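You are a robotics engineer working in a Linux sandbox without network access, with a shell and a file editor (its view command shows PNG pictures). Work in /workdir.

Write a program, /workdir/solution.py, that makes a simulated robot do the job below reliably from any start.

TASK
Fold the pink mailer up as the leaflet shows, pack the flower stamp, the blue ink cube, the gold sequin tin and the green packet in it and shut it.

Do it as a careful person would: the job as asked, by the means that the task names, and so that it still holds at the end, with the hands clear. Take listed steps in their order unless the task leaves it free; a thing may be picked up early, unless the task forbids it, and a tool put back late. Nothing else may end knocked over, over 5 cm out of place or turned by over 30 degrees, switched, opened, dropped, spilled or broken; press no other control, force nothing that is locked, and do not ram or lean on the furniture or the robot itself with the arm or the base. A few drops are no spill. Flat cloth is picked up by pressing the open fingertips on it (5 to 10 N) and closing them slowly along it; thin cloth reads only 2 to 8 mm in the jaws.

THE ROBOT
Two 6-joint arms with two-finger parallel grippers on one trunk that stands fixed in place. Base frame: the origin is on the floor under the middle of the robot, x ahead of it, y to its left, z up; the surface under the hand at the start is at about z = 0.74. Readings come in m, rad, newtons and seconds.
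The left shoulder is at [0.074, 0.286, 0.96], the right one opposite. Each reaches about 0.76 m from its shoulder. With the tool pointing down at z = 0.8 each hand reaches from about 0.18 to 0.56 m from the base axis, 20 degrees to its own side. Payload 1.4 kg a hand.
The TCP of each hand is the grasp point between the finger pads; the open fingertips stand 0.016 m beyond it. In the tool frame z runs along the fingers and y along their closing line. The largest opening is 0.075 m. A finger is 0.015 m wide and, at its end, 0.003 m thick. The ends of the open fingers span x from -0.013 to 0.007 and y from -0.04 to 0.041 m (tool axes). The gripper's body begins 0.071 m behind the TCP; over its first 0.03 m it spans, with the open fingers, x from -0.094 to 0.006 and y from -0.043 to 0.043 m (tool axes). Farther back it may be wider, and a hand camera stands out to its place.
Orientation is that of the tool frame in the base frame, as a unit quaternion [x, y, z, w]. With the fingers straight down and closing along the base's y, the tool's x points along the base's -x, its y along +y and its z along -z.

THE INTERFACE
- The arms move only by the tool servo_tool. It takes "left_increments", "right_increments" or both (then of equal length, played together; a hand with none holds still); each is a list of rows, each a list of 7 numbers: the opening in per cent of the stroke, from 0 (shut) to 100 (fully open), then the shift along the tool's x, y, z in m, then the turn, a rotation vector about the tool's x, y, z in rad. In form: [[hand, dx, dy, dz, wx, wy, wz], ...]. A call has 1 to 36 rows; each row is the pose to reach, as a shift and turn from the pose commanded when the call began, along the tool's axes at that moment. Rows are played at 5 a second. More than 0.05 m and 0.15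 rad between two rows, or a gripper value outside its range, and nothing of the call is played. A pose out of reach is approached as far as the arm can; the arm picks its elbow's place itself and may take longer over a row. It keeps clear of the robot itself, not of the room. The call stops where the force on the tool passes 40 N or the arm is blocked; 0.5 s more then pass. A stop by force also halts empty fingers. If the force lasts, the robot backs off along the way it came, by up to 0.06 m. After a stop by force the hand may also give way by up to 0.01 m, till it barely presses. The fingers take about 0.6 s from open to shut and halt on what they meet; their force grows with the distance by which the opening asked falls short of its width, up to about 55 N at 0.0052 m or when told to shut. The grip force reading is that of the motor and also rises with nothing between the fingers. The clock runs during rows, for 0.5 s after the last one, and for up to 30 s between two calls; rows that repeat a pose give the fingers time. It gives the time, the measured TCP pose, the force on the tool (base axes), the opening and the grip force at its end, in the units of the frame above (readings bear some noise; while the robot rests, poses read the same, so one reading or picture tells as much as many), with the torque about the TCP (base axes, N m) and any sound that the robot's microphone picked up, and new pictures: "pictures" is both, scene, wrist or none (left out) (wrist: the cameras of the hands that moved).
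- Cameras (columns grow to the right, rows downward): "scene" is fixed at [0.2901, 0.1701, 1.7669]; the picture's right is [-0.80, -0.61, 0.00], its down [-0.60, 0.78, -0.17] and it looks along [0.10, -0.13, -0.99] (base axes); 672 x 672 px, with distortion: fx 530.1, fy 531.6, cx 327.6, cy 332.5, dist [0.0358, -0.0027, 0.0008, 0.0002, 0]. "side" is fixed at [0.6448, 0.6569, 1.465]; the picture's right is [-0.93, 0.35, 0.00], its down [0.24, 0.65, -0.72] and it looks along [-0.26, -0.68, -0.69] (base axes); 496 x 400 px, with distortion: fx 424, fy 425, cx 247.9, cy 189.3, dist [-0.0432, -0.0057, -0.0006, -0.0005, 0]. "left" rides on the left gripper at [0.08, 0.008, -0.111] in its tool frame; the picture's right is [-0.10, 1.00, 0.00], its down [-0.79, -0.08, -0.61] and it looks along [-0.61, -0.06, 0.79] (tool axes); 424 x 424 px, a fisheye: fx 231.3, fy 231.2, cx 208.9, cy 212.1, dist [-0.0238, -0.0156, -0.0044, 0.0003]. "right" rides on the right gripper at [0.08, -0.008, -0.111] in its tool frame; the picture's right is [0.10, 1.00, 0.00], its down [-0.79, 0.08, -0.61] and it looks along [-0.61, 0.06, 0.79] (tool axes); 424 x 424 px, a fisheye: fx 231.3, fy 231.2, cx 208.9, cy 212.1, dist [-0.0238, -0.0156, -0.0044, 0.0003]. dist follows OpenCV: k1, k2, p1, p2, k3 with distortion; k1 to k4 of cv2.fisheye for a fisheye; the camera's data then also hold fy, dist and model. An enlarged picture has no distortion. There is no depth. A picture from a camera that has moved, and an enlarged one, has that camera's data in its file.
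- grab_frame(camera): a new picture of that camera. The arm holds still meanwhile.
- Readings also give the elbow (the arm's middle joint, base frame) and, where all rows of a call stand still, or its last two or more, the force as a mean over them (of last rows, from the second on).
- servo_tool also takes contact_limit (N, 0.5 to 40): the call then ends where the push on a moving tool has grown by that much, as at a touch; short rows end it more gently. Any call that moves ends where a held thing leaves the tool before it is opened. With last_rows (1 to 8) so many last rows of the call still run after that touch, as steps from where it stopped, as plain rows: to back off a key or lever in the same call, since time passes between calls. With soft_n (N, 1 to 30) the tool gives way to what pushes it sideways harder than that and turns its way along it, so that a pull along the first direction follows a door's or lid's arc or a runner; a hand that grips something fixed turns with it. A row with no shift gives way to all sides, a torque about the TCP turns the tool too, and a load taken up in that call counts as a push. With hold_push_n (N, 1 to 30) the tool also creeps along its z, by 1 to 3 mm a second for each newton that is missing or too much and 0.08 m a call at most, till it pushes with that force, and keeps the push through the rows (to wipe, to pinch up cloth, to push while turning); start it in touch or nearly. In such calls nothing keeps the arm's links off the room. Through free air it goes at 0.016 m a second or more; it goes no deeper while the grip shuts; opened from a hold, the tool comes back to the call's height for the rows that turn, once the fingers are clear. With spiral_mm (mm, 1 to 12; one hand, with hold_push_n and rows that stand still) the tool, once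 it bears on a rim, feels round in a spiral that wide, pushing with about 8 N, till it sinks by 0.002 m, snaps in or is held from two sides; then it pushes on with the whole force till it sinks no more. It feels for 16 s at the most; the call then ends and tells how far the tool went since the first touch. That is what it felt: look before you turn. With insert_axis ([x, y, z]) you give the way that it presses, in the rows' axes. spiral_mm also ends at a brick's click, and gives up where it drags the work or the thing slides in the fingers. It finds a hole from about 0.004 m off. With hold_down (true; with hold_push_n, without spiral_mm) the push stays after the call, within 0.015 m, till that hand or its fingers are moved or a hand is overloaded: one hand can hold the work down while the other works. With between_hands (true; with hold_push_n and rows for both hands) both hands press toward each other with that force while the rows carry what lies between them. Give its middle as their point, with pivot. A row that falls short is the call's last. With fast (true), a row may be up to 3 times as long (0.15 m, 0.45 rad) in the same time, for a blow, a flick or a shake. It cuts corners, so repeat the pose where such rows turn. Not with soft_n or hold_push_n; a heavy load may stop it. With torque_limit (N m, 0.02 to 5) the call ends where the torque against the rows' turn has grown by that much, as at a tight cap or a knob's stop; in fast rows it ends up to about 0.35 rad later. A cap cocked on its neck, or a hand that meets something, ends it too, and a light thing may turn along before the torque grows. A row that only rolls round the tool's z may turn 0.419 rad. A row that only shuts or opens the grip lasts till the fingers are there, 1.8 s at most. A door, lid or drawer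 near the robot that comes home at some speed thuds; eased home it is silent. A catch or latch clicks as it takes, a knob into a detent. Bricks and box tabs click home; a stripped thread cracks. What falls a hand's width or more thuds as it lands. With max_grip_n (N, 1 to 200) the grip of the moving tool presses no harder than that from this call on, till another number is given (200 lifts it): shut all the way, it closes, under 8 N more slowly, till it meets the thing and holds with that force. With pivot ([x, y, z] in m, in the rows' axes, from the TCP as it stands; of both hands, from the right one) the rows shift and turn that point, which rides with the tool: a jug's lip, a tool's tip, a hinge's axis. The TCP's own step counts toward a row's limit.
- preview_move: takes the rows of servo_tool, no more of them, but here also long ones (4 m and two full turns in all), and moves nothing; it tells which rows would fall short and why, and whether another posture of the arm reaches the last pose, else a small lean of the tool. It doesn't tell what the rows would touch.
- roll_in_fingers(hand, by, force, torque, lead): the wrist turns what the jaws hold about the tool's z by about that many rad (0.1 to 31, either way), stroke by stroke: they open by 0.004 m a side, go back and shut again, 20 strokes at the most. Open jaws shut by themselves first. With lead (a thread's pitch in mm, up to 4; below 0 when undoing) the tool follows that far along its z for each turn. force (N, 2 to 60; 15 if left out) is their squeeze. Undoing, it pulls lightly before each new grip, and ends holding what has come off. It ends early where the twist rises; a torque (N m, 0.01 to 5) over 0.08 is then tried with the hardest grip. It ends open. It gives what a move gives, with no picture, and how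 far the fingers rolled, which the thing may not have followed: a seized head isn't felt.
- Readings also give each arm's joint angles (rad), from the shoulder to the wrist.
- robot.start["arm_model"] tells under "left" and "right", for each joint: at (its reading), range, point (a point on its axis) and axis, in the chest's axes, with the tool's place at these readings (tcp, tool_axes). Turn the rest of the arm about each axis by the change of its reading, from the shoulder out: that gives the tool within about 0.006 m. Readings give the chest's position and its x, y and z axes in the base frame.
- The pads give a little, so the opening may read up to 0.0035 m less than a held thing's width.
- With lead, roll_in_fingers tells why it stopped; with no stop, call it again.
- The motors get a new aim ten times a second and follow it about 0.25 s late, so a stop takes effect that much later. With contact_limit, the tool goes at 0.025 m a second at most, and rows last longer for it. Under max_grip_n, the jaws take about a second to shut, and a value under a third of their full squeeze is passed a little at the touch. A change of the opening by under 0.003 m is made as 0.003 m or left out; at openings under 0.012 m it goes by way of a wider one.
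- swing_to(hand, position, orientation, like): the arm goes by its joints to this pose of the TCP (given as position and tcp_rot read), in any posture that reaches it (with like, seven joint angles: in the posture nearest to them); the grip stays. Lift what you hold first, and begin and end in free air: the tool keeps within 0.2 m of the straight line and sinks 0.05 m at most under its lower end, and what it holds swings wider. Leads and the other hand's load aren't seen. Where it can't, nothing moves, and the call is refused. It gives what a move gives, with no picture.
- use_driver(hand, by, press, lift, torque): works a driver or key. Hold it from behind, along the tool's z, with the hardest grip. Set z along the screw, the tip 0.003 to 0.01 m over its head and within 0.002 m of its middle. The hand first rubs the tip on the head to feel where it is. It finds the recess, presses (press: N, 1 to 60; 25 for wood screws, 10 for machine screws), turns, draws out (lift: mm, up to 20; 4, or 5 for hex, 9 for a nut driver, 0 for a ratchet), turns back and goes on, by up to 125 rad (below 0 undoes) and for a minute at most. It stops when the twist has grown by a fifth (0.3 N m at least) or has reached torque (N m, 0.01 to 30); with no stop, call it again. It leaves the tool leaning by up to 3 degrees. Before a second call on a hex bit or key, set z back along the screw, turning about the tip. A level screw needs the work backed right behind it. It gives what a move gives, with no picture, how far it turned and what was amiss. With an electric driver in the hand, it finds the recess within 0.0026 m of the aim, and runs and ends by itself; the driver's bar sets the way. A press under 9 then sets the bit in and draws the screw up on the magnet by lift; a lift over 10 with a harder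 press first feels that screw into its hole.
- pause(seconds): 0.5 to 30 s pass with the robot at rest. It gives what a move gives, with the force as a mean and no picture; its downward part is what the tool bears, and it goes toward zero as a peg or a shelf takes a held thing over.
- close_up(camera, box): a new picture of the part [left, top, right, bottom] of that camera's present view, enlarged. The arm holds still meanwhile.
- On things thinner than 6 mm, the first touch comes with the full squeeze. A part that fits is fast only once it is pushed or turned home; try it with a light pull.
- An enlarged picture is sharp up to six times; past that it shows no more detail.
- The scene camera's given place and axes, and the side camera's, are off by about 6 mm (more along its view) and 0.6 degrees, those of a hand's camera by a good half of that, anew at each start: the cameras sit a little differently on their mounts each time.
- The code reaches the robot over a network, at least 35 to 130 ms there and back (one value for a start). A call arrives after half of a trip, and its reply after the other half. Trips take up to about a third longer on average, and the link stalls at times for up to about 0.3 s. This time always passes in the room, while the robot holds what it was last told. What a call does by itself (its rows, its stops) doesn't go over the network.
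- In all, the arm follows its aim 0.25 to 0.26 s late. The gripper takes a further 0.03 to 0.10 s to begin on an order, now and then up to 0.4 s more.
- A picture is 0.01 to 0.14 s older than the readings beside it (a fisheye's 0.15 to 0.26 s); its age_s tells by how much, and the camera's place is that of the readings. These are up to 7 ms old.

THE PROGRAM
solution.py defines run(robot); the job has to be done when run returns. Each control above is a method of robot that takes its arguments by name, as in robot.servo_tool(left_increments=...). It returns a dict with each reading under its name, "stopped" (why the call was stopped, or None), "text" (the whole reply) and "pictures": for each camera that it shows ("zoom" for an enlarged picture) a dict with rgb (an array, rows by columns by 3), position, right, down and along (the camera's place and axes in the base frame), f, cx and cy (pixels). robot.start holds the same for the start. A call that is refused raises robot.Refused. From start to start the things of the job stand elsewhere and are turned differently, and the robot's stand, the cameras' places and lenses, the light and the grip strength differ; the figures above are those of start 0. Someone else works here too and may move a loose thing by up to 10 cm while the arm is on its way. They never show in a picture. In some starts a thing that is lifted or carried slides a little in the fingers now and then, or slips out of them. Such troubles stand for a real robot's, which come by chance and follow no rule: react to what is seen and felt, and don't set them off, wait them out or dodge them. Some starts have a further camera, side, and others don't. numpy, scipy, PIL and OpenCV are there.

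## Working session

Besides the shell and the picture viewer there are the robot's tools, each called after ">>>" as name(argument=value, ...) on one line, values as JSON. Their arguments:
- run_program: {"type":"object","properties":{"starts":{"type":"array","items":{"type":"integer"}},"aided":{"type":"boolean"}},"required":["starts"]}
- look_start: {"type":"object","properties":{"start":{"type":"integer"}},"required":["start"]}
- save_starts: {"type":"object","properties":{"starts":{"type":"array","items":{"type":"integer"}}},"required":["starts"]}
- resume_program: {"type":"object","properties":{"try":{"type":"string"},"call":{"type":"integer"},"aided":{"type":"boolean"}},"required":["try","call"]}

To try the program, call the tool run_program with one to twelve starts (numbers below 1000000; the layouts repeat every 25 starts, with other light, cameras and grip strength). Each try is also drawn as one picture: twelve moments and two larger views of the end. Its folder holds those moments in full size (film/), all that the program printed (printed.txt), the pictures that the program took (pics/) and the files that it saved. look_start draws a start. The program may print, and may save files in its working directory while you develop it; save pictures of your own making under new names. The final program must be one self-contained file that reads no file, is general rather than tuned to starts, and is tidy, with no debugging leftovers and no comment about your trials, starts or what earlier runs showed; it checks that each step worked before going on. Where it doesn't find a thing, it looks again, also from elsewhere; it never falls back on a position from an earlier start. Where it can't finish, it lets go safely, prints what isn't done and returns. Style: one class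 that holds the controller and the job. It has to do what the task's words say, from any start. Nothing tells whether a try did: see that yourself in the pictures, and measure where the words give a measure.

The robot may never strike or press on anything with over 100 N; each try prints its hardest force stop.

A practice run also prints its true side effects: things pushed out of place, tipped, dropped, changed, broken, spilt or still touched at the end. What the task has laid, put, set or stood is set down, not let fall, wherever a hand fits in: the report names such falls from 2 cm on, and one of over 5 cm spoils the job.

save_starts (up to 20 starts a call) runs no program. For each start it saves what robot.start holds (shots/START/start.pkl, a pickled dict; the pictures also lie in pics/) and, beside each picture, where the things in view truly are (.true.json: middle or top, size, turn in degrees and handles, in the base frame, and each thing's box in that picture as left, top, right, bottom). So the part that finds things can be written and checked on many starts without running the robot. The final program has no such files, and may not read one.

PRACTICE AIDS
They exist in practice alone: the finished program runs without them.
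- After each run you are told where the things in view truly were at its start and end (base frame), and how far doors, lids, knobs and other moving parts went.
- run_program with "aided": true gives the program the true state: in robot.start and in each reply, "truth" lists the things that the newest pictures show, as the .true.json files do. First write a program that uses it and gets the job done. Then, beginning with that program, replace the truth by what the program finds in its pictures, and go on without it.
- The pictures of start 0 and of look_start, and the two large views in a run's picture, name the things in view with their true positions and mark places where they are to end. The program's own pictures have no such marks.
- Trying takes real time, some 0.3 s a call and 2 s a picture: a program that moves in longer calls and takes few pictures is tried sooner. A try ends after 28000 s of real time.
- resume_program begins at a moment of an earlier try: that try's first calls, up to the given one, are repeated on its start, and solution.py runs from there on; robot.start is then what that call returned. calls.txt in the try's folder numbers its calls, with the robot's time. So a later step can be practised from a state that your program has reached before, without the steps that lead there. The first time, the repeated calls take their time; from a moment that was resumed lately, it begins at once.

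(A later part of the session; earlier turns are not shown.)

```bash
cd /workdir; cat dev/est.py dev/help.py
```

```text
TABLE=.74; STIFF=A(180,280,110,11.5,14,9)
NAMES=[n for n in PANELS if n!='base']
ARM={'left':0,'right':21}; SCENE=42; BOX=48; ANG={n:54+i for i,n in enumerate(NAMES)}; NX=54+len(NAMES)
CHAIN={}
for _n,_p in PANELS.items(): CHAIN[_n]=[] if _p[0] is None else CHAIN[_p[0]]+[_n]
def _outline(poly,step=.004):
    P,N=[],[]
    for a,b in zip(poly,np.roll(poly,-1,0)):
        L=np.linalg.norm(b-a); k=max(1,int(round(L/step)))
        for t in (np.arange(k)+.5)/k: P.append(a+(b-a)*t); N.append(np.cross((b-a)/L,A(0,0,1)))
    return np.array(P),np.array(N)
RIM=[(n,*_outline(p[3])) for n,p in PANELS.items()]+[('base',*_outline(s)) for s in SLOTS]
def sample(img,g): return cv2.remap(img,g[...,0].astype(np.float32),g[...,1].astype(np.float32),cv2.INTER_LINEAR,borderValue=np.nan)
class Est:
    def __init__(s,start):
        s.kin={h:Kin(start['arm_model'][h],np.array(start['chest position'])) for h in ARM}
        d=np.radians(1); sd=np.r_[A(8,8,4)/1000,A(.3,.6,1)*d,A(1,1,2.5,2.5,2.5)*d,A(1,1.5,5,8)/1000,[.004]*3,[.3*d]*3]
        s.x=np.zeros(NX)
        for o in ARM.values(): s.x[o+11:o+15]=A(.5,1.8,8,12)/1000
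        s.P=np.diag(np.r_[sd,sd,A(6,6,9)/1000,[.6*d]*3,.1,.1,1e-4,1e-4,1e-4,.3,[1e-3]*len(NAMES)]**2); s.x[BOX+2]=TABLE
    def load(s,h,q):
        p,R,P,X=s.kin[h].fk(q,True)
        ms=np.array([(P[1]+P[2])/2,(P[2]+P[3])/2,(P[3]+P[4])/2,P[4],p+R@A(-.044,0,-.09)]); m=A(1.5,1,.45,.4,.7)
        out=[]
        for j in range(1,5):
            v=m[j-1:]@(ms[j-1:]-P[j]); out.append(-9.81*(v[1]*X[j][0]-v[0]*X[j][1]))
        return np.array(out)
    def dq(s,h,q,x=None,g=None):
        a=(s.x if x is None else x)[ARM[h]:]; d=np.r_[0,a[6:11]]; d[1:5]+=a[11:15]*(s.load(h,q) if g is None else g); return d
    def hand(s,h,q,x=None,g=None):
        a=(s.x if x is None else x)[ARM[h]:]; K=s.kin[h]; p,R=K.fk(q+s.dq(h,q,x,g)); Z=rod(a[3:6])
        return Z@(p-K.pt[0])+K.pt[0]+a[:3],Z@R
    def command(s,h,p,R,q,off=np.zeros(3)):
        a=s.x[ARM[h]:]; K=s.kin[h]; Z=rod(a[3:6]); d=s.dq(h,q)
        qt,e,f=K.ik(Z.T@(p-K.pt[0]-a[:3])+K.pt[0],Z.T@R,q+d,shift=d,off=off)
        return qt-s.dq(h,qt-d),e,f
    def camera(s,pic,x=None):
        x=s.x if x is None else x; C=np.c_[pic['right'],pic['down'],pic['along']]
        if pic['cam'] not in ARM:
            return pic['position']+x[SCENE:SCENE+3],rod(x[SCENE+3:SCENE+6])@C
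        h=pic['cam']; p0,R0=pic['read']; p,R=s.hand(h,pic['q'],x,pic['g']); a=x[ARM[h]:]
        return p+R@(R0.T@(pic['position']-p0)+a[15:18]),R@rod(a[18:21])@R0.T@C
    def placed(s,pic,x=None,extra=np.zeros(6)):
        p,C=s.camera(pic,x); C=rod(extra[3:])@C
        return dict(pic,position=p+extra[:3],right=C[:,0],down=C[:,1],along=C[:,2])
    def tag(s,pic,cam,r):
        pic=dict(pic,cam=cam)
        if cam in ARM: q=qof(r,cam); pic.update(q=q,read=s.kin[cam].fk(q),g=s.load(cam,q),pose=(np.array(r[cam+'_position']),Rot.from_quat(r[cam+'_tcp_rot']).as_matrix()),gap=r[cam+'_finger_gap'])
        return pic
    def fingers(s,pic,radii=(30,30,20,12,8,5,4,4)):
        h=pic['cam']; o=ARM[h]+15; p0,R0=pic['pose']; C0=R0.T@np.c_[pic['right'],pic['down'],pic['along']]; t0=R0.T@(pic['position']-p0)
        L=[((6,0,16),(-4.9,0,16),4),((-4.9,0,16),(-16,0,4),8),((-16,0,4),(-26.6,0,-13),12),((6,2.9,16),(6,0,16),3),((6,7.66,-10.9),(6,2.9,16),12),((6,15.6,-30),(6,7.66,-10.9),12)]
        P=np.concatenate([A(*a)+np.outer(np.linspace(.15,.85,n),A(*b)-A(*a)) for a,b,n in L])/1000+A(0,pic['gap']/2,0); T=np.concatenate([np.tile(A(*b)-A(*a),(n,1)) for a,b,n in L])*1e-5
        sg=np.repeat([1,-1],len(P)); P=np.r_[P,P*A(1,-1,1)]; T=np.r_[T,T*A(1,-1,1)]
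        lum=cv2.GaussianBlur(pic['rgb'].astype(np.float32).sum(2),(0,0),1.0); x=s.x.copy(); Lam=np.linalg.inv(s.P)
        def see(m,Q): C=rod(m[3:])@C0; return project(dict(pic,position=t0+m[:3],right=C[:,0],down=C[:,1],along=C[:,2]),Q)
        for rad in radii:
            m=x[o:o+6]; uv=see(m,P); t=see(m,P+T)-uv; n=np.c_[t[:,1],-t[:,0]]*-sg[:,None]; n/=np.linalg.norm(n,axis=1)[:,None]
            u=np.arange(-rad-2,rad+2.01,.25); l=sample(lum,uv[:,None]+u[None,:,None]*n[:,None]); d=np.nan_to_num(l[:,8:]-l[:,:-8]); off=u[4:-4][d.argmax(1)]; ok=d.max(1)>25
            J=np.zeros((len(P),NX)); J[:,o:o+6]=np.stack([((see(m+e,P)-uv)*n).sum(1)/1e-5 for e in np.eye(6)*1e-5],1); dx=np.zeros(NX); sd=max(.7,rad/4)
            for _ in range(5):
                w=.5*ok/(1+((off-J@dx)/sd)**2)/sd**2; H=J.T@(J*w[:,None])+Lam; dx=np.linalg.solve(H,J.T@(w*off)-Lam@(x-s.x))
            x+=dx
        s.x=x; s.P=np.linalg.inv(H)
        return int((ok&(abs(off)<1)).sum()),len(P),np.round(x[o:o+6]*1000,1)
    def box(s,x=None):
        b=(s.x if x is None else x)[BOX:]; return b[:3].copy(),rod(A(b[3],b[4],0))@rod(A(0,0,b[5]))
    def angles(s,x=None): return {n:np.degrees((s.x if x is None else x)[i]) for n,i in ANG.items()}
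    def world(s,x=None):
        c,B=s.box(x); return {n:(B@R,B@t+c) for n,(R,t) in frames(s.angles(x)).items()}
    def reset(s,i,mean,sd):
        s.P[i,:]=0; s.P[:,i]=0; s.P[i,i]=sd**2
        if mean is not None: s.x[i]=mean
    def bent(s,sd=5,**ang):
        for n,a in ang.items(): s.reset(ANG[n],None if a is None else np.radians(a),np.radians(sd))
    def shifted(s,m=.01,deg=4):
        for i,v in((0,m),(1,m),(5,np.radians(deg))): s.P[BOX+i,BOX+i]+=v*v
    def edges(s,cam,T):
        H,W=cam['rgb'].shape[:2]; mask=np.zeros((H,W),np.uint8); parts=[]
        order=[0]+list(range(len(PANELS),len(RIM)))+list(range(1,len(PANELS)))
        for k in order:
            n,P,N=RIM[k]; R,t=T[n]; P=P@R.T+t; N=N@R.T; z=R[:,2]*.0015
            a,b=project(cam,P+z),project(cam,P-z); px=lambda u:np.round(np.clip(u,-3e3,3e3)*8).astype(np.int32)
            if k<len(PANELS):
                for u in(a,b): cv2.fillPoly(mask,[px(u)],255,cv2.LINE_8,3)
                cv2.fillPoly(mask,[px((a+b)/2)],255,cv2.LINE_8,3)
            else: cv2.fillPoly(mask,[px((a+b)/2)],0,cv2.LINE_8,3)
            m=(a+b)/2; t=project(cam,P+np.cross(R[:,2],N)*.001)-m; nn=np.c_[t[:,1],-t[:,0]]; nn/=np.linalg.norm(nn,axis=1)[:,None]+1e-9
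            nn*=np.where(((project(cam,P+N*.001)-m)*nn).sum(1)<0,-1,1)[:,None]
            up=((a-b)*nn).sum(1)>0
            parts.append((np.where(up[:,None],P+z,P-z),np.where(up[:,None],a,b),nn,np.full(len(P),list(PANELS).index(n))))
        Q,uv,nn,who=map(np.concatenate,zip(*parts))
        v=Q-cam['position']; front=v@cam['along']>.45*np.linalg.norm(v,axis=1)
        m=sample(mask.astype(np.float32),uv[:,None]+A(1.8,2.8)[None,:,None]*nn[:,None])
        ok=front&(m.max(1)<128)
        return Q[ok],uv[ok],nn[ok],who[ok]
    def observe(s,pics,radii=(20,14,10,6,4,3,3)):
        n=NX+6*len(pics); x0=np.r_[s.x,np.zeros(n-NX)]; x=x0.copy(); Lam=np.zeros((n,n)); Lam[:NX,:NX]=np.linalg.inv(s.P)
        maps=[]
        for k,pic in enumerate(pics):
            sd=np.repeat(A(.0006,.002) if pic['cam'] in ARM else A(.0002,.0003),3); i=np.arange(6)+NX+6*k; Lam[i,i]=1/sd**2
            maps.append((chroma(pic['rgb']),cv2.GaussianBlur(pic['rgb'].astype(np.float32).sum(2),(0,0),.7)))
        for rad in radii:
            T=s.world(x); c,B=s.box(x); Js,offs,info=[],[],[]
            for k,pic in enumerate(pics):
                e=NX+6*k; cam=s.placed(pic,x,x[e:e+6]); Q,uv,nn,who=s.edges(cam,T)
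                if len(Q)<3: info.append((0,0)); continue
                u=np.arange(-rad-2,rad+2.01,.5); g=uv[:,None]+u[None,:,None]*nn[:,None]; v,l=sample(maps[k][0],g),sample(maps[k][1],g)
                d=np.nan_to_num(v[:,:-4]-v[:,4:]); u=u[2:-2]; d[l[:,4:]<.4*l[:,:-4]]=0
                j=np.clip((d*np.exp(-.5*(u/rad/1.5)**2)).argmax(1),1,len(u)-2); i=np.arange(len(j)); a,b,f=d[i,j-1],d[i,j],d[i,j+1]
                off=u[j]+.5*np.clip(.5*(a-f)/np.minimum(a-2*b+f,-1e-9),-1,1); ok=b>.05; info.append((len(Q),int((ok&(abs(off)<1.2)).sum())))
                Q,uv,nn,who,off=Q[ok],uv[ok],nn[ok],who[ok],off[ok]
                G=np.stack([((project(cam,Q+dx)-uv)*nn).sum(1)/1e-4 for dx in np.eye(3)*1e-4],1)
                J=np.zeros((len(Q),n)); Jc=-np.c_[G,np.cross(Q-cam['position'],G)]; J[:,e:e+6]=Jc
                p0,C0=s.camera(pic,x); o=ARM.get(pic['cam'],SCENE)
                for i in range(o,o+(21 if o!=SCENE else 6)):
                    y=x.copy(); y[i]+=1e-5; p1,C1=s.camera(pic,y); D=C1@np.linalg.inv(C0)
                    J[:,i]=Jc@np.r_[p1-p0,D[2,1],D[0,2],D[1,0]]/1e-5
                J[:,BOX:BOX+6]=np.c_[G,np.cross(Q-c,G)]
                for nm,i in ANG.items():
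                    m=np.isin(who,[a for a,b in enumerate(PANELS) if nm in CHAIN[b]]); R,t=T[nm]
                    J[m,i]=np.cross(Q[m]-(R@PANELS[nm][1]+t),G[m])@(R@PANELS[nm][2])
                Js.append(J); offs.append(off)
            if not Js: return info
            J,off=np.concatenate(Js),np.concatenate(offs); dx=np.zeros(n); sg=max(.6,rad/4)
            for _ in range(5):
                w=.3/(1+((off-J@dx)/sg)**2)/sg**2; Hs=J.T@(J*w[:,None])+Lam
                dx=np.linalg.solve(Hs,J.T@(w*off)-Lam@(x-x0))
            x+=dx
        s.x=x[:NX]; s.P=np.linalg.inv(Hs)[:NX,:NX]; s.extra=x[NX:]
        return info
class Bot(Dev):
    def __init__(s,robot,state=None):
        Dev.__init__(s,robot,state)
        if not state: s.mem.update(start={k:robot.start[k] for k in('arm_model','chest position')},q={h:qof(s.r,h) for h in ARM})
        s.e=Est(s.mem['start']); s.q=s.mem['q']
        if state: s.e.x,s.e.P=s.st['x'],s.st['P']
        s.off=s.mem.setdefault('off',{h:A(0,0,.016) for h in ARM}); s.force=s.mem.setdefault('force',{h:np.zeros(3) for h in ARM})
    def pic(s,cam): return s.e.tag(s.pics[cam],cam,s.r)
    def tip(s,h):
        q=qof(s.r,h); p,R=s.e.hand(h,q); p0,R0=s.e.kin[h].fk(q); p1,R1=s.pose(h); D=R@R0.T; p,R=p+D@(p1-p0),D@R1
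        return p+R@s.off[h],R
    def aim(s,h):
        p,R=s.e.hand(h,s.q[h]); return p+R@s.off[h],R
    def path(s,h,way,step,turn):
        p,R=s.aim(h); g=s.grip[h]; F=s.force[h]; out=[]
        for w in way:
            w=tuple(w)+(None,)*(4-len(w)); p1,R1,g1,F1=[a if b is None else b for a,b in zip((p,R,g,F),w)]
            rv=rvec(R.T@R1); n=max(1,int(np.ceil(max(np.linalg.norm(p1-p)/step,np.linalg.norm(rv)/turn,np.linalg.norm(F1-F)/4)-1e-6)))
            for t in np.arange(1,n+1)/n: out.append((p+(p1-p)*t,R@rod(rv*t),g+(g1-g)*t,F+(F1-F)*t))
            p,R,g,F=p1,R1,g1,F1
        return out
    def go(s,left=None,right=None,step=.025,turn=.11,pictures=None,hold=0,**kw):
        """waypoints (tip, R, grip, force) in the true frame"""
        plan={}; s.save(); worst=0
        for h,way in(('left',left),('right',right)):
            if not way: continue
            q=s.q[h]; plan[h]=[]; K=s.e.kin[h]
            for p,R,g,F in s.path(h,way,step,turn):
                q,e,f=s.e.command(h,p,R,q,s.off[h]); worst=max(worst,f)
                if e>.003 or f>25: raise RuntimeError(f'{h} unreachable {p} {e} {f} {q}')
                p0,R0,P,X=K.fk(q,True); tau=np.cross(X,p0+R0@s.off[h]-P)@F
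                plan[h].append((*K.fk(q+tau/STIFF),g))
            plan[h]+=[plan[h][-1]]*hold; s.q[h]=q; s.force[h]=F
        if worst>1: print('   gave way',round(worst,1))
        r=s.move(**plan,step=.05,turn=.149,pictures=pictures,quiet=True,**kw)
        if 'out of reach' in r['text']: raise RuntimeError([l for l in r['text'].split('\n') if 'reach' in l])
        if r['stopped']:
            for h in ARM: s.cmd[h]=s.pose(h); s.q[h]=qof(s.r,h); s.force[h]=np.zeros(3)
        for h in plan: s.tell(h)
        for l in r['text'].split('\n'):
            if any(w in l for w in('sound','click','thud','heard')): print('   >>',l)
        return r
    def tell(s,h):
        c,B=s.e.box(); p,R=s.tip(h); a,Ra=s.aim(h)
        print(f'#{s.n} t={s.r["t"]} {h[0]} tip={np.round((p-c)@B*1000,1)} err={np.round((p-a)@B*1000,1)} rot={np.degrees(np.linalg.norm(rvec(R@Ra.T))):.1f} F={np.round(s.F(h)@B,1)} gap={s.r[h+"_finger_gap"]*1000:.1f}')
    def at(s,x,y,z): c,B=s.e.box(); return c+B@A(x,y,z)/1000
    def ori(s,M): return s.e.box()[1]@M@DOWN
    def calib(s):
        c,B=s.box(); s.e.x[BOX:BOX+2]=c[:2]; s.e.x[BOX+5]=np.arctan2(B[1,0],B[0,0]); s.e.reset(BOX,None,.0004); s.e.reset(BOX+1,None,.0004); s.e.reset(BOX+5,None,.005)
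        for k,(rx,ry,rz) in enumerate([(0,-10,0),(0,-35,60),(20,-20,-60),(-20,-30,0)]):
            w={}
            for h,sg in(('left',1),('right',-1)):
                p=s.at(30,sg*170,110); sh=s.e.kin[h].pt[0]; az=np.degrees(np.arctan2(*(p-sh)[1::-1]))
                w[h]=[(p,Rz(az)@Rx(-sg*(rx+10))@Ry(ry)@Rz(-sg*rz)@DOWN,100)]
            s.go(**w,pictures='wrist' if k else 'both',hold=1,step=.04,turn=.14)
            if k==0:
                for h in ARM: print(s.e.fingers(s.e.tag(s.call('close_up',camera=h,box=[120,140,300,320])['pictures']['zoom'],h,s.r)))
            print(s.e.observe([s.pic(h) for h in list(ARM)+([] if k else ['scene'])],(30,30,20,14,10,6,4,3,3)),np.round(s.e.extra*1000,1))
SG={'left':1,'right':-1}
def loc(d,h): c,B=d.e.box(); return (d.tip(h)[0]-c)@B*1000
def laim(d,h): c,B=d.e.box(); return (d.aim(h)[0]-c)@B*1000
def both(d,*pts,M=None,g=None,hands=SG,**kw):
    w={}
    for h in hands:
        s=SG[h]; S=np.diag([1,s,1]); w[h]=[(d.at(p[0],s*p[1],p[2]),None if M is None else d.ori(S@M@S),g) for p in pts]
    return d.go(**w,**kw)
def touch(d,pts,z=4,need=2.5):
    z={h:z for h in pts}; todo=list(pts)
    for k in range(8):
        d.go(**{h:[(d.at(*pts[h],z[h]),)] for h in todo},hold=1)
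        todo=[h for h in todo if loc(d,h)[2]-z[h]<need]
        if not todo: break
        for h in todo: z[h]-=2
    for h in pts:
        R=d.tip(h)[1]; d.off[h]=d.off[h]+A(0,0,loc(d,h)[2]/1000/-R[2,2])
    print('off',d.off)
def look(d,cams=('left','right','scene'),radii=(14,10,6,4,3,3),sh=.003):
    if sh: d.e.shifted(sh,sh*300)
    info=d.e.observe([d.pic(c) for c in cams],radii); c,B=d.e.box(); print('   look',info,np.round(c,4),round(np.degrees(np.arctan2(B[1,0],B[0,0])),2))
def W(d,p=None,M=None,g=None,F=None):
    return (None if p is None else d.at(*p),None if M is None else d.ori(M),g,None if F is None else d.e.box()[1]@A(*F))
def one(d,h,*pts,M=None,g=None,F=None,**kw):
    return d.go(**{h:[W(d,p,M,g,F) for p in pts]},**kw)
def two(d,L,R,ML=None,MR=None,g=None,**kw):
    return d.go(**{h:[W(d,p,M,g) for p in pts] for h,pts,M in(('left',L,ML),('right',R,MR))},**kw)
def azim(d,h,p):
    v=(d.at(*p)-d.e.kin[h].pt[0])@d.e.box()[1]; return np.degrees(np.arctan2(v[1],v[0]))
def reach(d,h,pts,M,margin=.015):
    K=d.e.kin[h]; q=d.q[h]
    for p in pts:
        R=d.ori(M); P=d.at(*p)-R@d.off[h]; u=(P-K.pt[0])*A(1,1,0); q,e,f=d.e.command(h,P+margin*u/np.linalg.norm(u),R,q)
        if e>.001 or f>.5: return False
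    return True
def first(d,h,pts,Ms):
    for k,M in enumerate(Ms):
        if reach(d,h,pts,M): print('   posture',h,k); return M
    raise RuntimeError('no posture '+h)
def hold(d,h,H,N=20,p0=8,g=100,M=None,z=3):
    d.off[h]=A(.006,0,.016)
    if M is None: M=first(d,h,[(*H,0),(*H,40)],[Rz(azim(d,h,(*H,0)))@Ry(-p) for p in range(p0,50,4)])
    d.go(**{h:[W(d,(*H,z+30),M,g),W(d,(*H,z+8))]})
    d.go(**{h:[W(d,(*H,z-1)),W(d,F=(0,0,-N))]},step=.005)
def unhold(d,h,up=35):
    p=laim(d,h); d.go(**{h:[W(d,F=(0,0,0)),W(d,(p[0],p[1],p[2]+up))]})
```

```bash
cd /workdir; cat dev/prim.py
```

```text
UP=A(0,0,1)
def nrm(v): return v/np.linalg.norm(v)
def polar(H,u,a,r,back=0):
    a=np.radians(a); e=u*np.cos(a)+UP*np.sin(a); n=u*np.sin(a)-UP*np.cos(a)
    return H+e*r+n*back,e
def padoff(d,h,M,u,g):
    R=M@DOWN; sy=np.sign(R[:,1]@u); x=.006 if R[2,0]<-.05 else (-.0049 if R[2,0]>.05 else .0005)
    d.off[h]=A(x,sy*.0375*g/100,.016)
def strut(d,h,H,u,L,M,N,top,O,g=55,lead=3,dz=3.5):
    padoff(d,h,M,u,g); E=H+u*L
    one(d,h,E+u*5+UP*30,M=M,g=g); one(d,h,E+u*5+UP*8)
    one(d,h,E+u*3.5-UP*dz,step=.005,hold=1); one(d,h,E-UP*dz,F=-u*N,hold=1)
    w=[]
    for a in range(5,top+1,5):
        p,e=polar(H,u,a,L,1.5); w.append(W(d,p+UP*lead,F=-e*N))
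    d.go(**{h:w},step=.003,pictures='wrist'); d.angles(O)
    p,e=polar(H,u,top-15,L+12)
    d.go(**{h:[W(d,p,F=(0,0,0)),W(d,p+u*20)]},step=.015,pictures='wrist',hold=1); d.angles(O)
def scoop(d,h,H,u,L,M,a0,top,O,g=55,N=4,dip=12,r1=None,wait=0,back=True):
    padoff(d,h,M,u,g); E,_=polar(H,u,a0,L,1.5); R=M@DOWN; slope=-(R[:,2]@u)/-R[2,2]
    z=max(4,E[2]-dip); T=E+(z-E[2])*(UP+u*slope); v=T-H; r0=np.linalg.norm(v); b0=np.degrees(np.arctan2(v[2],v@u)); r1=r1 or L-16
    one(d,h,T+u*22+UP*25,T+u*16,M=M,g=g); one(d,h,T,step=.006)
    w=[]
    for a in np.linspace(b0,top,int((top-b0)/8)+2):
        t=np.clip((a-b0)/(70-b0),0,1); p,e=polar(H,u,a,r0+(r1-r0)*t,1.5*t+3*np.clip((a-90)/60,0,1)); w.append(W(d,p,F=-e*N*(1-t)))
    d.go(**{h:w},step=.008,pictures='wrist',hold=1); d.angles(O)
    if wait: d.call('pause',seconds=wait)
    if back:
        rest=.55*(top-12)
        d.go(**{h:[W(d,polar(H,u,a,r1,4)[0]) for a in np.linspace(top,rest-10,8)]+[W(d,polar(H,u,rest-10,L+15,14)[0]+UP*10)]},step=.015,pictures='wrist',hold=1); d.angles(O)
X,Y=A(1,0,0),A(0,1,0)
def fix(d):
    c,B=d.box(); d.e.x[BOX:BOX+2]=c[:2]; d.e.x[BOX+5]=np.arctan2(B[1,0],B[0,0])
def see(d,cams=('scene',),**k):
    t=d.tang(); d.e.bent(3,**t); look(d,cams,**k)
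def hold(d,h,H,N=24,yaw=None,p0=8,g=100,z=3):
    d.off[h]=A(.006,0,.016)
    if yaw is None: yaw=azim(d,h,(*H,0))
    M=first(d,h,[(*H,0),(*H,40)],[Rz(yaw)@Ry(-p) for p in range(p0,50,4)])
    d.go(**{h:[W(d,(*H,z+30),M,g),W(d,(*H,z+8))]})
    F=N*.35; d.go(**{h:[W(d,(*H,z)),W(d,F=(0,0,-F))]},step=.005)
    for k in range(4):
        f=d.F(h)[2]
        if f>N-4: break
        F+=min(8,(N-f)*.55); d.go(**{h:[W(d,F=(0,0,-F))]})
OTHER={'left':'right','right':'left'}
def strut(d,h,H,u,L,M,N,top,O,g=55,lead=3,dz=2.5):
    padoff(d,h,M,u,g); E=H+u*L; o=OTHER[h]; F0=d.force[o]@d.e.box()[1]
    one(d,h,E+u*5+UP*30,M=M,g=g); one(d,h,E+u*5+UP*8)
    one(d,h,E+u*4-UP*dz,step=.005,hold=1)
    ts=(.25,.5,.75,1)
    d.go(**{h:[W(d,E+u*4*(1-t)-UP*dz,F=-u*N*t) for t in ts],o:[W(d,F=F0+u*N*.5*t) for t in ts]},hold=1,pictures='wrist'); d.angles(O)
    w=[]
    for a in range(5,top+1,5):
        p,e=polar(H,u,a,L,1.5); w.append(W(d,p+UP*lead,F=-e*N))
    d.go(**{h:w[:4]},step=.003,pictures='wrist'); d.angles(O)
    d.go(**{h:w[4:]},step=.004,pictures='wrist'); d.angles(O)
    p,e=polar(H,u,top-15,L+12)
    d.go(**{h:[W(d,p,F=(0,0,0)),W(d,p+u*20)],o:[W(d,F=F0)]},step=.015,pictures='wrist',hold=1); d.angles(O)
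def strut(d,h,H,u,L,M,N,top,O,g=55,lead=3,dz=2.5,down=6,step=.004):
    padoff(d,h,M,u,g); E=H+u*L; o=OTHER[h]; F0=d.force[o]@d.e.box()[1]
    one(d,h,E+u*5+UP*30,M=M,g=g); one(d,h,E+u*5+UP*8)
    one(d,h,E+u*4-UP*dz,step=.005,hold=1)
    ts=(.25,.5,.75,1)
    d.go(**{h:[W(d,E+u*4*(1-t)-UP*dz,F=-u*N*t-UP*down*t) for t in ts],o:[W(d,F=F0+u*N*.4*t) for t in ts]},hold=1,pictures='wrist'); d.angles(O)
    w=[]
    for a in range(5,top+1,5):
        p,e=polar(H,u,a,L,1.5); w.append(W(d,p+UP*lead,F=-e*N-UP*down*max(0,1-a/10)))
    d.go(**{h:w[:2]},step=step,pictures='wrist'); d.angles(O)
    d.go(**{h:w[2:5]},step=step,pictures='wrist'); d.angles(O)
    d.go(**{h:w[5:]},step=step,pictures='wrist'); d.angles(O)
    p,e=polar(H,u,top-15,L+12)
    d.go(**{h:[W(d,p,F=(0,0,0)),W(d,p+u*20)],o:[W(d,F=F0)]},step=.015,pictures='wrist',hold=1); d.angles(O)
def over(d,h,H,u,a0,top,r0,r1,Mf,O,y=None,wait=2,back=3):
    """closed fingers push a flap from a0 to top"""
    def w(a,b=back):
        t=np.clip((a-a0)/(top-a0),0,1); return W(d,polar(H,u,a,r0+(r1-r0)*t,b)[0],Mf(t),0)
    d.go(**{h:[w(a) for a in np.linspace(a0,top,14)]},step=.012,pictures='both',hold=1); d.angles(O)
    if wait: d.call('pause',seconds=wait)
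    return w
def mir(h,M): S=np.diag([1,SG[h],1]); return S@M@S
def mp(h,p): return A(p[0],SG[h]*p[1],p[2])
def front_ear(d,h,O,gap=9,wait=2):
    M=mir(h,Rx(-28)@Rz(-90)); d.off[h]=A(0,0,.016); z=36
    def w(a,g=75,r=40): a=np.radians(a); return W(d,mp(h,(-61.5+r*np.sin(a)-g/2,94.8+r*np.cos(a),z)),M,g/.75)
    d.go(**{h:[W(d,mp(h,(-115,190,100)),M,60),w(-35,45,48)]}); 
    d.go(**{h:[w(a,g) for a,g in((-15,45),(0,45),(20,45),(40,50),(60,55),(80,60),(100,60),(120,55),(140,45))]},step=.012,pictures='wrist'); d.angles(O)
    d.go(**{h:[W(d,mp(h,(-63.5+g/2,58,z)),M,g/.75) for g in(28,20,14,gap)]},hold=2,pictures='wrist'); d.angles(O)
    d.call('pause',seconds=wait)
    d.go(**{h:[W(d,mp(h,(-63.5+20,58,z)),M,60),W(d,mp(h,(-43,90,z+60)))]},pictures='both'); d.angles(O)
def back_ear(d,h,O,top=150,lean=38,r=42,wait=2):
    d.off[h]=A(0,0,.010)
    def w(a,g,r=r,z=40): return W(d,mp(h,A(61.5,94.8,z)+Rz(a)@A(0,r,0)),mir(h,Rz(a-90)@Ry(-lean)),g)
    d.go(**{h:[w(0,60,r+60,110)]}); d.go(**{h:[w(0,60)]},pictures='wrist'); d.go(**{h:[w(0,7)]},hold=3); d.angles(O)
    for lo,hi in((0,90),(90,top)):
        d.go(**{h:[w(a,7) for a in np.linspace(lo,hi,9)[1:]]},pictures='both' if hi==top else 'wrist',turn=.13); d.angles(O)
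    d.call('pause',seconds=wait)
    d.go(**{h:[w(a,7) for a in np.linspace(top,85,6)[1:]]+[w(85,25),w(85,25),w(80,25,r+40,95)]},pictures='both',turn=.13); d.angles(O)
def ear(d,h,end,O,top=150,r=42,z=38,wait=2,a0=0):
    """end +1 back, -1 front"""
    d.off[h]=A(0,0,.010); wall=d.tang()['back' if end>0 else 'front']
    def w(a,g,r=r,z=z,lean=90):
        p=A(end*(61.5+z/np.tan(np.radians(lean))),94.8,z)+Rz(end*a)@A(0,r,0); b=max(a,a0)
        return W(d,mp(h,p),mir(h,Rz(b-90)@Ry(-38) if end>0 else Rz(90-b)@Ry(-18)),g)
    d.go(**{h:[w(0,60,r+60,110) if end>0 else w(0,60,r+10,110,80)]}); d.go(**{h:[w(0,60,lean=wall)]},pictures='wrist')
    d.go(**{h:[w(0,30,lean=wall),w(a0,7,lean=(90+wall)/2)]},hold=2); d.angles(O)
    for lo,hi in((a0,90),(90,top)):
        d.go(**{h:[w(a,7) for a in np.linspace(lo,hi,9)[1:]]},pictures='wrist',turn=.13); d.angles(O)
    d.call('pause',seconds=wait)
    d.go(**{h:[w(top-8,25),w(top-15,25)]+[w(a,25) for a in np.linspace(top-15,85,5)[1:]]+[w(85,35,r+(35 if end>0 else -10),100)]},pictures='both',turn=.13); d.angles(O)
def ear(d,h,end,O,top=145,r=44,z=36,wait=2,a0=0):
    """end +1 back, -1 front"""
    d.off[h]=A(0,0,.010); wall=d.tang()['back' if end>0 else 'front']
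    def w(a,g,r=r,z=z,lean=82):
        p=A(end*(61.5+z/np.tan(np.radians(lean))),94.8,z)+Rz(end*a)@A(0,r,0); b=max(a,a0)
        return W(d,mp(h,p),mir(h,Rz(b-90)@Ry(-np.interp(a,(80,135),(38,22))) if end>0 else Rz(90-b)@Ry(-18)),g)
    d.go(**{h:[w(0,60,r+60,110) if end>0 else w(0,60,r+10,110)]}); d.go(**{h:[w(0,60,lean=wall)]},pictures='wrist')
    d.go(**{h:[w(0,30,lean=wall),w(a0,9)]},hold=2); d.angles(O)
    for lo,hi in((a0,90),(90,top)):
        d.go(**{h:[w(a,9) for a in np.linspace(lo,hi,9)[1:]]},pictures='wrist',turn=.13); d.angles(O)
    d.call('pause',seconds=wait)
    d.go(**{h:[w(top-8,25),w(top-15,25)]+[w(a,25) for a in np.linspace(top-15,85,5)[1:]]+[w(85,35,r+(25 if end>0 else -10),95)]},pictures='both',turn=.13); d.angles(O)
def ear(d,h,end,O,top=145,r=44,z=26,wait=2,a0=0):
    """end +1 back, -1 front"""
    d.off[h]=A(0,0,.016); wall=d.tang()['back' if end>0 else 'front']
    def w(a,gap,r=r,z=z,lean=82):
        p=A(end*(61.5+z/np.tan(np.radians(lean))),94.8,z)+Rz(end*a)@A(0,r,0); b=max(a,a0)
        if end>0:
            t=np.clip((a-80)/25,0,1); gap=max(gap,7+23*t); p=p+t*A(-5+6*np.clip((a-105)/40,0,1),2-gap/2,0)
        return W(d,mp(h,p),mir(h,Rz(min(b,90)-90)@Ry(-38) if end>0 else Rz(90-b)@Ry(-18)),gap/.75)
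    d.go(**{h:[w(0,45,r+60,110) if end>0 else w(0,45,r+10,110)]}); d.go(**{h:[w(0,45,lean=wall)]},pictures='wrist')
    d.go(**{h:[w(0,22,lean=wall),w(a0,7)]},hold=2); d.angles(O)
    for lo,hi in((a0,90),(90,top)):
        d.go(**{h:[w(a,7) for a in np.linspace(lo,hi,9)[1:]]},pictures='wrist',turn=.13); d.angles(O)
    d.call('pause',seconds=wait)
    d.go(**{h:[w(top-8,19),w(top-15,19)]+[w(a,19) for a in np.linspace(top-15,80,5)[1:]]+[w(80,25,r+(35 if end>0 else 0),95)]},pictures='both',turn=.13); d.angles(O)
def grab_front(d,h,O,y=50,z=32,pitch=35,wall=None):
    d.off[h]=A(0,0,.016); wall=wall or d.tang()['front']; M=mir(h,Rz(-90)@Ry(-pitch))
    def w(lean,gap,y=y,z=z): return W(d,mp(h,(-61.5-z/np.tan(np.radians(lean)),y,z)),M,gap/.75)
    d.go(**{h:[w(80,45,y+25,105),w(wall-4,45,y+10,70),w(wall,45)]})
    d.go(**{h:[w(wall,20),w(88,8),w(88,0)]},hold=3,max_grip_n=30); d.angles(O)
    def tilt(a,F=0):
        T=Rx(-a); p=A(0,98.2,0)+T@(A(-62.6,y,z)-A(0,98.2,0))
        return W(d,mp(h,p),mir(h,T)@M,None,(0,0,-F))
    return tilt
def chain(d,h,O,tilt,x=-8,pitch=24,r=44):
    o=OTHER[h]; d.off[h]=A(0,0,.016)
    def w(y,z,lean,gap=0,pitch=pitch):
        M=Rx(-lean)@Ry(-pitch); return W(d,mp(h,A(x,y,z)+M@Y*gap/2),mir(h,M),gap/.75)
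    d.go(**{h:[w(250,70,42,0,10),w(250,12,42,0,10)],o:[tilt(7)]},pictures='both'); d.angles(O)
    d.go(**{h:[w(214,9,42,0,10)]},step=.01,pictures='wrist'); d.go(**{o:[tilt(0),tilt(0,8)]},turn=.04,pictures='wrist'); d.angles(O)
    def up(a): t=a/90; p,_=polar(A(0,98.2,1.5),Y,a,116-2*t,4*t); return w(p[1],p[2],42,0,10+(pitch-10)*min(1,1.5*t))
    d.go(**{h:[up(a) for a in np.linspace(4,50,6)[1:]]},step=.012,pictures='wrist'); d.angles(O)
    d.go(**{h:[up(a) for a in np.linspace(50,90,6)[1:]]},step=.012,pictures='both'); d.angles(O)
    def roll(a):
        t=np.radians(min(90,a*.65)); c=A(0,98.2-6.8*np.sin(t),64.6+6.8*np.cos(t))
        p,_=polar(c,Y,90+a,r,np.interp(a,(0,90,180),(4,2.5,1.5))); lean=np.interp(a,(0,70,110,160),(42,20,15,0))
        gap=np.interp(a,(10,70),(0,70)) if a<95 else (np.interp(a,(95,130,170),(114,102,99.7))-p[1])/np.cos(np.radians(lean))
        return w(p[1],p[2],lean,gap)
    for lo,hi in((0,50),(50,90),(90,130),(130,165)):
        d.go(**{h:[roll(a) for a in np.linspace(lo,hi,6)[1:]]},step=.008,pictures='wrist'); d.angles(O)
    d.go(**{h:[w(94.8-g/2,24,0,g) for g in(16,13,10,7)]},hold=3,pictures='both'); d.angles(O); print(d.r[h+'_grasp_force'])
    d.go(**{h:[w(94.8-15,24,0,30),w(94.8-15,24,0,30),w(94.8-15,100,0,30)]},pictures='both'); d.angles(O)
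def settle(d,h,n=2,lim=9):
    for k in range(n):
        e=(d.aim(h)[0]-d.tip(h)[0])*A(1,1,0); F=d.force[h]+e*260; F*=min(1,lim/(np.linalg.norm(F)+1e-9))
        d.go(**{h:[(None,None,None,F)]},hold=1,pictures='wrist')
def drag(d,x,y,hd,pts={'left':(0,150),'right':(0,-150)},N=5):
    c0,B0=d.e.box(); h0=np.degrees(np.arctan2(B0[1,0],B0[0,0]))
    M={'left':Rx(-10),'right':Rx(20)@Ry(-12)}
    for h in pts: d.off[h]=A(0,0,.016)
    def pose(h,t,z,F=0):
        c=c0+(A(x,y,c0[2])-c0)*t; B=Rz(h0+(hd-h0)*t); return (c+B@A(*pts[h],z)/1000,B@M[h]@DOWN,0,A(0,0,-F))
    d.go(**{h:[pose(h,0,70),pose(h,0,12)] for h in pts})
    d.go(**{h:[pose(h,0,3),pose(h,0,3,N)] for h in pts},step=.005,hold=1)
    d.go(**{h:[pose(h,1,3,N)] for h in pts},step=.012,turn=.05,hold=2)
    d.go(**{h:[pose(h,1,3),pose(h,1,90)] for h in pts},pictures='both')
    d.e.x[BOX:BOX+2]=x,y; d.e.x[BOX+5]=np.radians(hd); d.angles('front back')
def start(d,O):
    h='left'; P0=12
    M=Rx(-50)@Ry(-P0); n=Rx(-50)@Y; d.off[h]=A(.006,0,.016)
    def w(y,z,gap): return W(d,A(196,y,z)-n*gap/2,M,gap/.75)
    d.go(left=[w(160,40,28),w(152,5,28)]); d.go(left=[w(120,5,28)],step=.01)
    G=A(196,87.4,1.5)+Rx(38)@A(0,28,0)
    d.go(left=[W(d,G,M,12),W(d,G,M,0)],hold=6,step=.008,max_grip_n=14,pictures='wrist'); d.angles(O); print(d.r['left_grasp_force'])
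    unhold(d,'right',50)
    H=(-95,-15); MR=Rx(25)@Rz(90)
    d.go(right=[W(d,(*H,40),MR,50),W(d,(*H,11))]); d.go(right=[W(d,(*H,3)),W(d,F=(0,0,-12))],step=.005)
    def at(a,b): return W(d,A(-61.5,0,1.5)+Ry(-a)@(A(123,0,0)+Ry(-b)@(G-A(61.5,0,1.5))),Ry(-a-b)@M)
    d.go(left=[at(a,min(5,a/6)) for a in np.linspace(0,70,12)[1:]],step=.02,pictures='wrist'); d.angles(O)
    d.go(left=[at(a,5) for a in(60,50,40,32)],step=.03); unhold(d,'right',50)
    d.go(left=[at(a,5) for a in(20,10,0)],right=[W(d,(-40,-60,70),Rz(25)@Ry(-28),100)],step=.02,pictures='both'); d.angles(O)
    fix(d)
    hold(d,'right',(-22,-45),yaw=25,p0=28); d.angles(O)
    def lid(b,F=0):
        wing=np.interp(b,(10,90),(38,2)); T=Ry(-b)@Rx(wing-38)
        return W(d,A(61.5,0,3)+Ry(-b)@(A(0,87.4,0)+Rx(wing-38)@(G-A(61.5,87.4,1.5))),T@M@Ry(np.interp(b,(5,90),(0,P0+52))),None,Ry(-b)@UP*F)
    d.go(left=[lid(b,b/70) for b in range(10,91,10)],step=.02,pictures='wrist'); d.angles(O)
    d.go(left=[lid(b) for b in (80,70,60,50,42)],step=.02,pictures='wrist'); d.angles(O)
    unhold(d,'right',60); d.go(right=[W(d,(-20,-150,90),Rz(60)@Ry(-30)),W(d,(0,-205,60),Rz(90)@Ry(-30))],pictures='both'); d.angles(O)
    fix(d); hold(d,'right',(0,-212),yaw=90,p0=30,N=27)
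    d.go(left=[lid(b,b/70) for b in (50,60,70,80,90,100,110,120,130,134)],step=.02,pictures='both',hold=1); d.angles(O)
    d.go(left=[lid(b) for b in range(130,69,-10)],step=.02,pictures='wrist'); d.angles(O)
    d.go(left=[W(d,g=50)],hold=2,max_grip_n=200); p=laim(d,h)
    d.go(left=[W(d,p+A(0,55,40))],pictures='both'); d.angles(O)
def front(d,O):
    h='left'; M=Rx(-33)@Ry(-18)@Rz(-90); H=A(-61.5,48,1.5)
    unhold(d,'right',90)
    d.go(left=[W(d,(-60,150,140),M,40)],right=[W(d,(10,-100,110),Rz(90)@Ry(-42),10)],pictures='both')
    fix(d); see(d,('left','right','scene'))
    hold(d,'right',(14,-42),yaw=90,p0=42,N=27,g=10)
    padoff(d,h,M,-X,40); a0=d.tang()['front']; E,_=polar(H,-X,a0,62.8,1.5); T=E+A(3,0,-12)
    one(d,h,T-X*22+UP*30,T-X*16,M=M,g=40); one(d,h,T,step=.006)
    def w(a,F=1): return W(d,polar(H,-X,a,np.interp(a,(20,70),(56,54)),1.5)[0]+UP*3,F=Ry(a)@UP*F*np.interp(a,(20,60,135),(0,2,3.5)))
    d.go(left=[w(a) for a in np.linspace(a0-5,90,8)],step=.01,pictures='wrist'); d.angles(O)
    d.go(left=[w(a) for a in np.linspace(90,138,7)[1:]],step=.01,pictures='wrist',hold=1); d.angles(O)
    d.call('pause',seconds=8)
    d.go(left=[w(a,0) for a in np.linspace(130,62,8)]+[W(d,polar(H,-X,60,80,14)[0]+UP*10)],step=.015,pictures='wrist',hold=1); d.angles(O)
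    unhold(d,'right',90)
    d.go(left=[W(d,(-60,190,130))],right=[W(d,(0,-205,90))],pictures='both'); fix(d); d.angles(O)
def ears(d,O):
    see(d,('left','right','scene'))
    hold(d,'right',(0,-212),yaw=90,p0=30,N=27); h='left'
    d.go(left=[W(d,(20,200,130),Rz(-90)@Ry(-38))])
    ear(d,h,1,O,wait=6); ear(d,h,-1,O,wait=6)
    unhold(d,'right',90)
    d.go(left=[W(d,(-20,150,120)),W(d,(0,205,60),Rz(-90)@Ry(-30),100)],right=[W(d,(20,-210,110))],pictures='both'); d.angles(O)
    fix(d); see(d,('left','right','scene'))
    hold(d,'left',(0,212),yaw=-90,p0=30,N=27)
    h='right'
    ear(d,h,1,O,wait=6); ear(d,h,-1,O,a0=25,wait=6)
    M=Rx(20)@Ry(-10)@Rz(90); one(d,h,(-100,-50,95),(-100,-50,50),M=M,g=0); one(d,h,(-63,-50,55),F=(2,0,0),step=.012,pictures='wrist'); d.angles(O); one(d,h,(-90,-50,55),(-90,-70,110),F=(0,0,0),step=.012)
    unhold(d,'left',90); d.go(left=[W(d,(0,212,110))],right=[W(d,(-20,-150,130))],pictures='both'); d.angles(O)
def ear(d,h,end,O,wait=5,r=42,u=28):
    d.off[h]=A(0,0,.016); wall=d.tang()['back' if end>0 else 'front']
    def w(a,out=0,up=0,F=0):
        th=wall-np.interp(a,(90,150),(0,12)); E=A(end*np.cos(np.radians(th)),0,np.sin(np.radians(th))); V=A(-end*E[2],0,end*E[0])
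        c,s=np.cos(np.radians(a)),np.sin(np.radians(a)); n=Y*s-V*c
        p=A(end*61.5,94.8+out,1.5+up)+E*u+r*(Y*c+V*s)+n*6
        M=Rx(-np.interp(a,(45,90,130),(42,25,8)))@Ry(-np.interp(a,(30,90),(15,40))) if end>0 else Rx(-12)@Ry(-15)
        return W(d,mp(h,p),mir(h,M),0,mp(h,-n*F))
    a0=-30 if end>0 else -50
    d.go(**{h:[w(a0,70 if end>0 else 20,75),w(a0,45 if end>0 else 10,10),w(a0)]})
    d.go(**{h:[w(a,F=1) for a in np.linspace(a0,90,9)[1:]]},step=.015,pictures='wrist'); d.angles(O)
    d.go(**{h:[w(a,F=1.3) for a in np.linspace(90,148,6)[1:]]},step=.015,pictures='wrist',hold=1); d.angles(O)
    d.call('pause',seconds=wait)
    d.go(**{h:[w(a) for a in np.linspace(148,70,6)[1:]]+[w(70,15,10),w(70,25,75)]},pictures='both'); d.angles(O)
def ears(d,O):
    see(d,('left','right','scene'))
    hold(d,'right',(0,-212),yaw=90,p0=30,N=27); h='left'
    ear(d,h,1,O); ear(d,h,-1,O)
    unhold(d,'right',90)
    d.go(left=[W(d,(-20,170,120)),W(d,(0,205,60),Rz(-90)@Ry(-30),100)],right=[W(d,(20,-230,110))],pictures='both'); d.angles(O)
    fix(d); see(d,('left','right','scene'))
    hold(d,'left',(0,212),yaw=-90,p0=30,N=27)
    h='right'
    ear(d,h,1,O); ear(d,h,-1,O)
    one(d,h,(-110,-60,100),(-110,-50,50),g=0); one(d,h,(-68,-50,52),F=(2,0,0),step=.012,pictures='wrist'); d.angles(O); one(d,h,(-100,-50,52),(-100,-70,110),F=(0,0,0),step=.012)
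    unhold(d,'left',90); d.go(left=[W(d,(0,212,110))],right=[W(d,(-40,-150,130))],pictures='both'); d.angles(O)
def ear(d,h,end,O,wait=5,r=44,u=30):
    d.off[h]=A(0,0,.016); wall=d.tang()['back' if end>0 else 'front']
    def w(a,out=0,up=0,F=0):
        th=wall-np.interp(a,(90,150),(0,12)); E=A(end*np.cos(np.radians(th)),0,np.sin(np.radians(th))); V=A(-end*E[2],0,end*E[0])
        c,s=np.cos(np.radians(a)),np.sin(np.radians(a)); n=Y*s-V*c
        p=A(end*61.5,94.8+out,1.5)+E*u+r*(Y*c+V*s)+n*6; p[2]=max(p[2],24 if end>0 else 36)+up
        M=Rx(-np.interp(a,(60,100,135),(50,25,8)))@Ry(-np.interp(a,(0,60,100,135),(15,45,45,39))) if end>0 else Rx(-12)@Ry(-14)
        return W(d,mp(h,p),mir(h,M),0,mp(h,-n*F))
    a0=-35 if end>0 else -50; top=148 if end>0 else 142
    d.go(**{h:[w(a0,70 if end>0 else 20,75),w(a0,45 if end>0 else 10,10),w(a0)]})
    d.go(**{h:[w(a,F=1) for a in np.linspace(a0,90,9)[1:]]},step=.015,pictures='wrist'); d.angles(O)
    d.go(**{h:[w(a,F=1.3) for a in np.linspace(90,top,6)[1:]]},step=.015,pictures='wrist',hold=1); d.angles(O)
    d.call('pause',seconds=wait)
    d.go(**{h:[w(a) for a in np.linspace(top,70,6)[1:]]+[w(70,15,10),w(70,25,75)]},pictures='both'); d.angles(O)
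def grab_ear(d,h,O,wall):
    d.off[h]=A(0,0,.016)
    def w(th,gap=0,tilt=0,F=0,back=0):
        M=Ry(-45+(90-th)*.6); p=A(61.5,94.8,1.5)+Ry(90-th)@A(-34,0,30)+M@UP*back; T=Rx(-tilt); e=A(0,98.2,0)
        return W(d,mp(h,e+T@(p-e)),mir(h,T@M),gap/.75,(0,0,-F))
    d.go(**{h:[w(wall,40,back=75)]}); d.go(**{h:[w(wall,40)]},step=.015)
    d.go(**{h:[w(wall,10),w(wall,0)]},hold=4,max_grip_n=35); d.go(**{h:[w(88)]},pictures='both',turn=.06); d.angles(O)
    return w
def rise(d,h,O,tilt,x=-8,pitch=24):
    o=OTHER[h]; d.off[h]=A(0,0,.016)
    def w(y,z,lean,gap=0,pitch=pitch):
        M=Rx(-lean)@Ry(-pitch); return W(d,mp(h,A(x,y,z)+M@Y*gap/2),mir(h,M),gap/.75)
    d.go(**{h:[w(255,90,42,0,10),w(255,12,42,0,10)]}); d.go(**{o:[tilt(7)]},pictures='both',turn=.06); d.angles(O)
    d.go(**{h:[w(214,9,42,0,10)]},step=.01,pictures='wrist'); d.go(**{o:[tilt(0),tilt(0,8)]},turn=.04,pictures='wrist'); d.angles(O)
    def up(a): t=a/90; p,_=polar(A(0,98.2,1.5),Y,a,116-2*t,4*t); return w(p[1],p[2],42,0,10+(pitch-10)*min(1,1.5*t))
    d.go(**{h:[up(a) for a in np.linspace(4,50,6)[1:]]},step=.012,pictures='wrist'); d.angles(O)
    d.go(**{h:[up(a) for a in np.linspace(50,90,6)[1:]]},step=.012,pictures='both'); d.angles(O)
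def roll(d,h,O,x=-8,pitch=24,r=44):
    def w(y,z,lean,gap=0,pitch=pitch):
        M=Rx(-lean)@Ry(-pitch); return W(d,mp(h,A(x,y,z)+M@Y*gap/2),mir(h,M),gap/.75)
    def roll(a):
        t=np.radians(min(90,a*.65)); c=A(0,98.2-6.8*np.sin(t),64.6+6.8*np.cos(t))
        p,_=polar(c,Y,90+a,r,np.interp(a,(0,90,180),(4,2.5,1.5))); lean=np.interp(a,(0,70,110,160),(42,20,15,0))
        gap=np.interp(a,(10,70),(0,70)) if a<95 else (np.interp(a,(95,130,170),(114,102,99.7))-p[1])/np.cos(np.radians(lean))
        return w(p[1],p[2],lean,gap)
    for lo,hi in((0,50),(50,90),(90,130),(130,165)):
        d.go(**{h:[roll(a) for a in np.linspace(lo,hi,6)[1:]]},step=.008,pictures='wrist'); d.angles(O)
    d.go(**{h:[w(94.8-g/2,24,0,g) for g in(16,13,10,7)]},hold=3,pictures='both'); d.angles(O); print(d.r[h+'_grasp_force'])
    d.go(**{h:[w(94.8-15,24,0,30),w(94.8-15,24,0,30),w(94.8-15,100,0,30)]},pictures='both'); d.angles(O)
```

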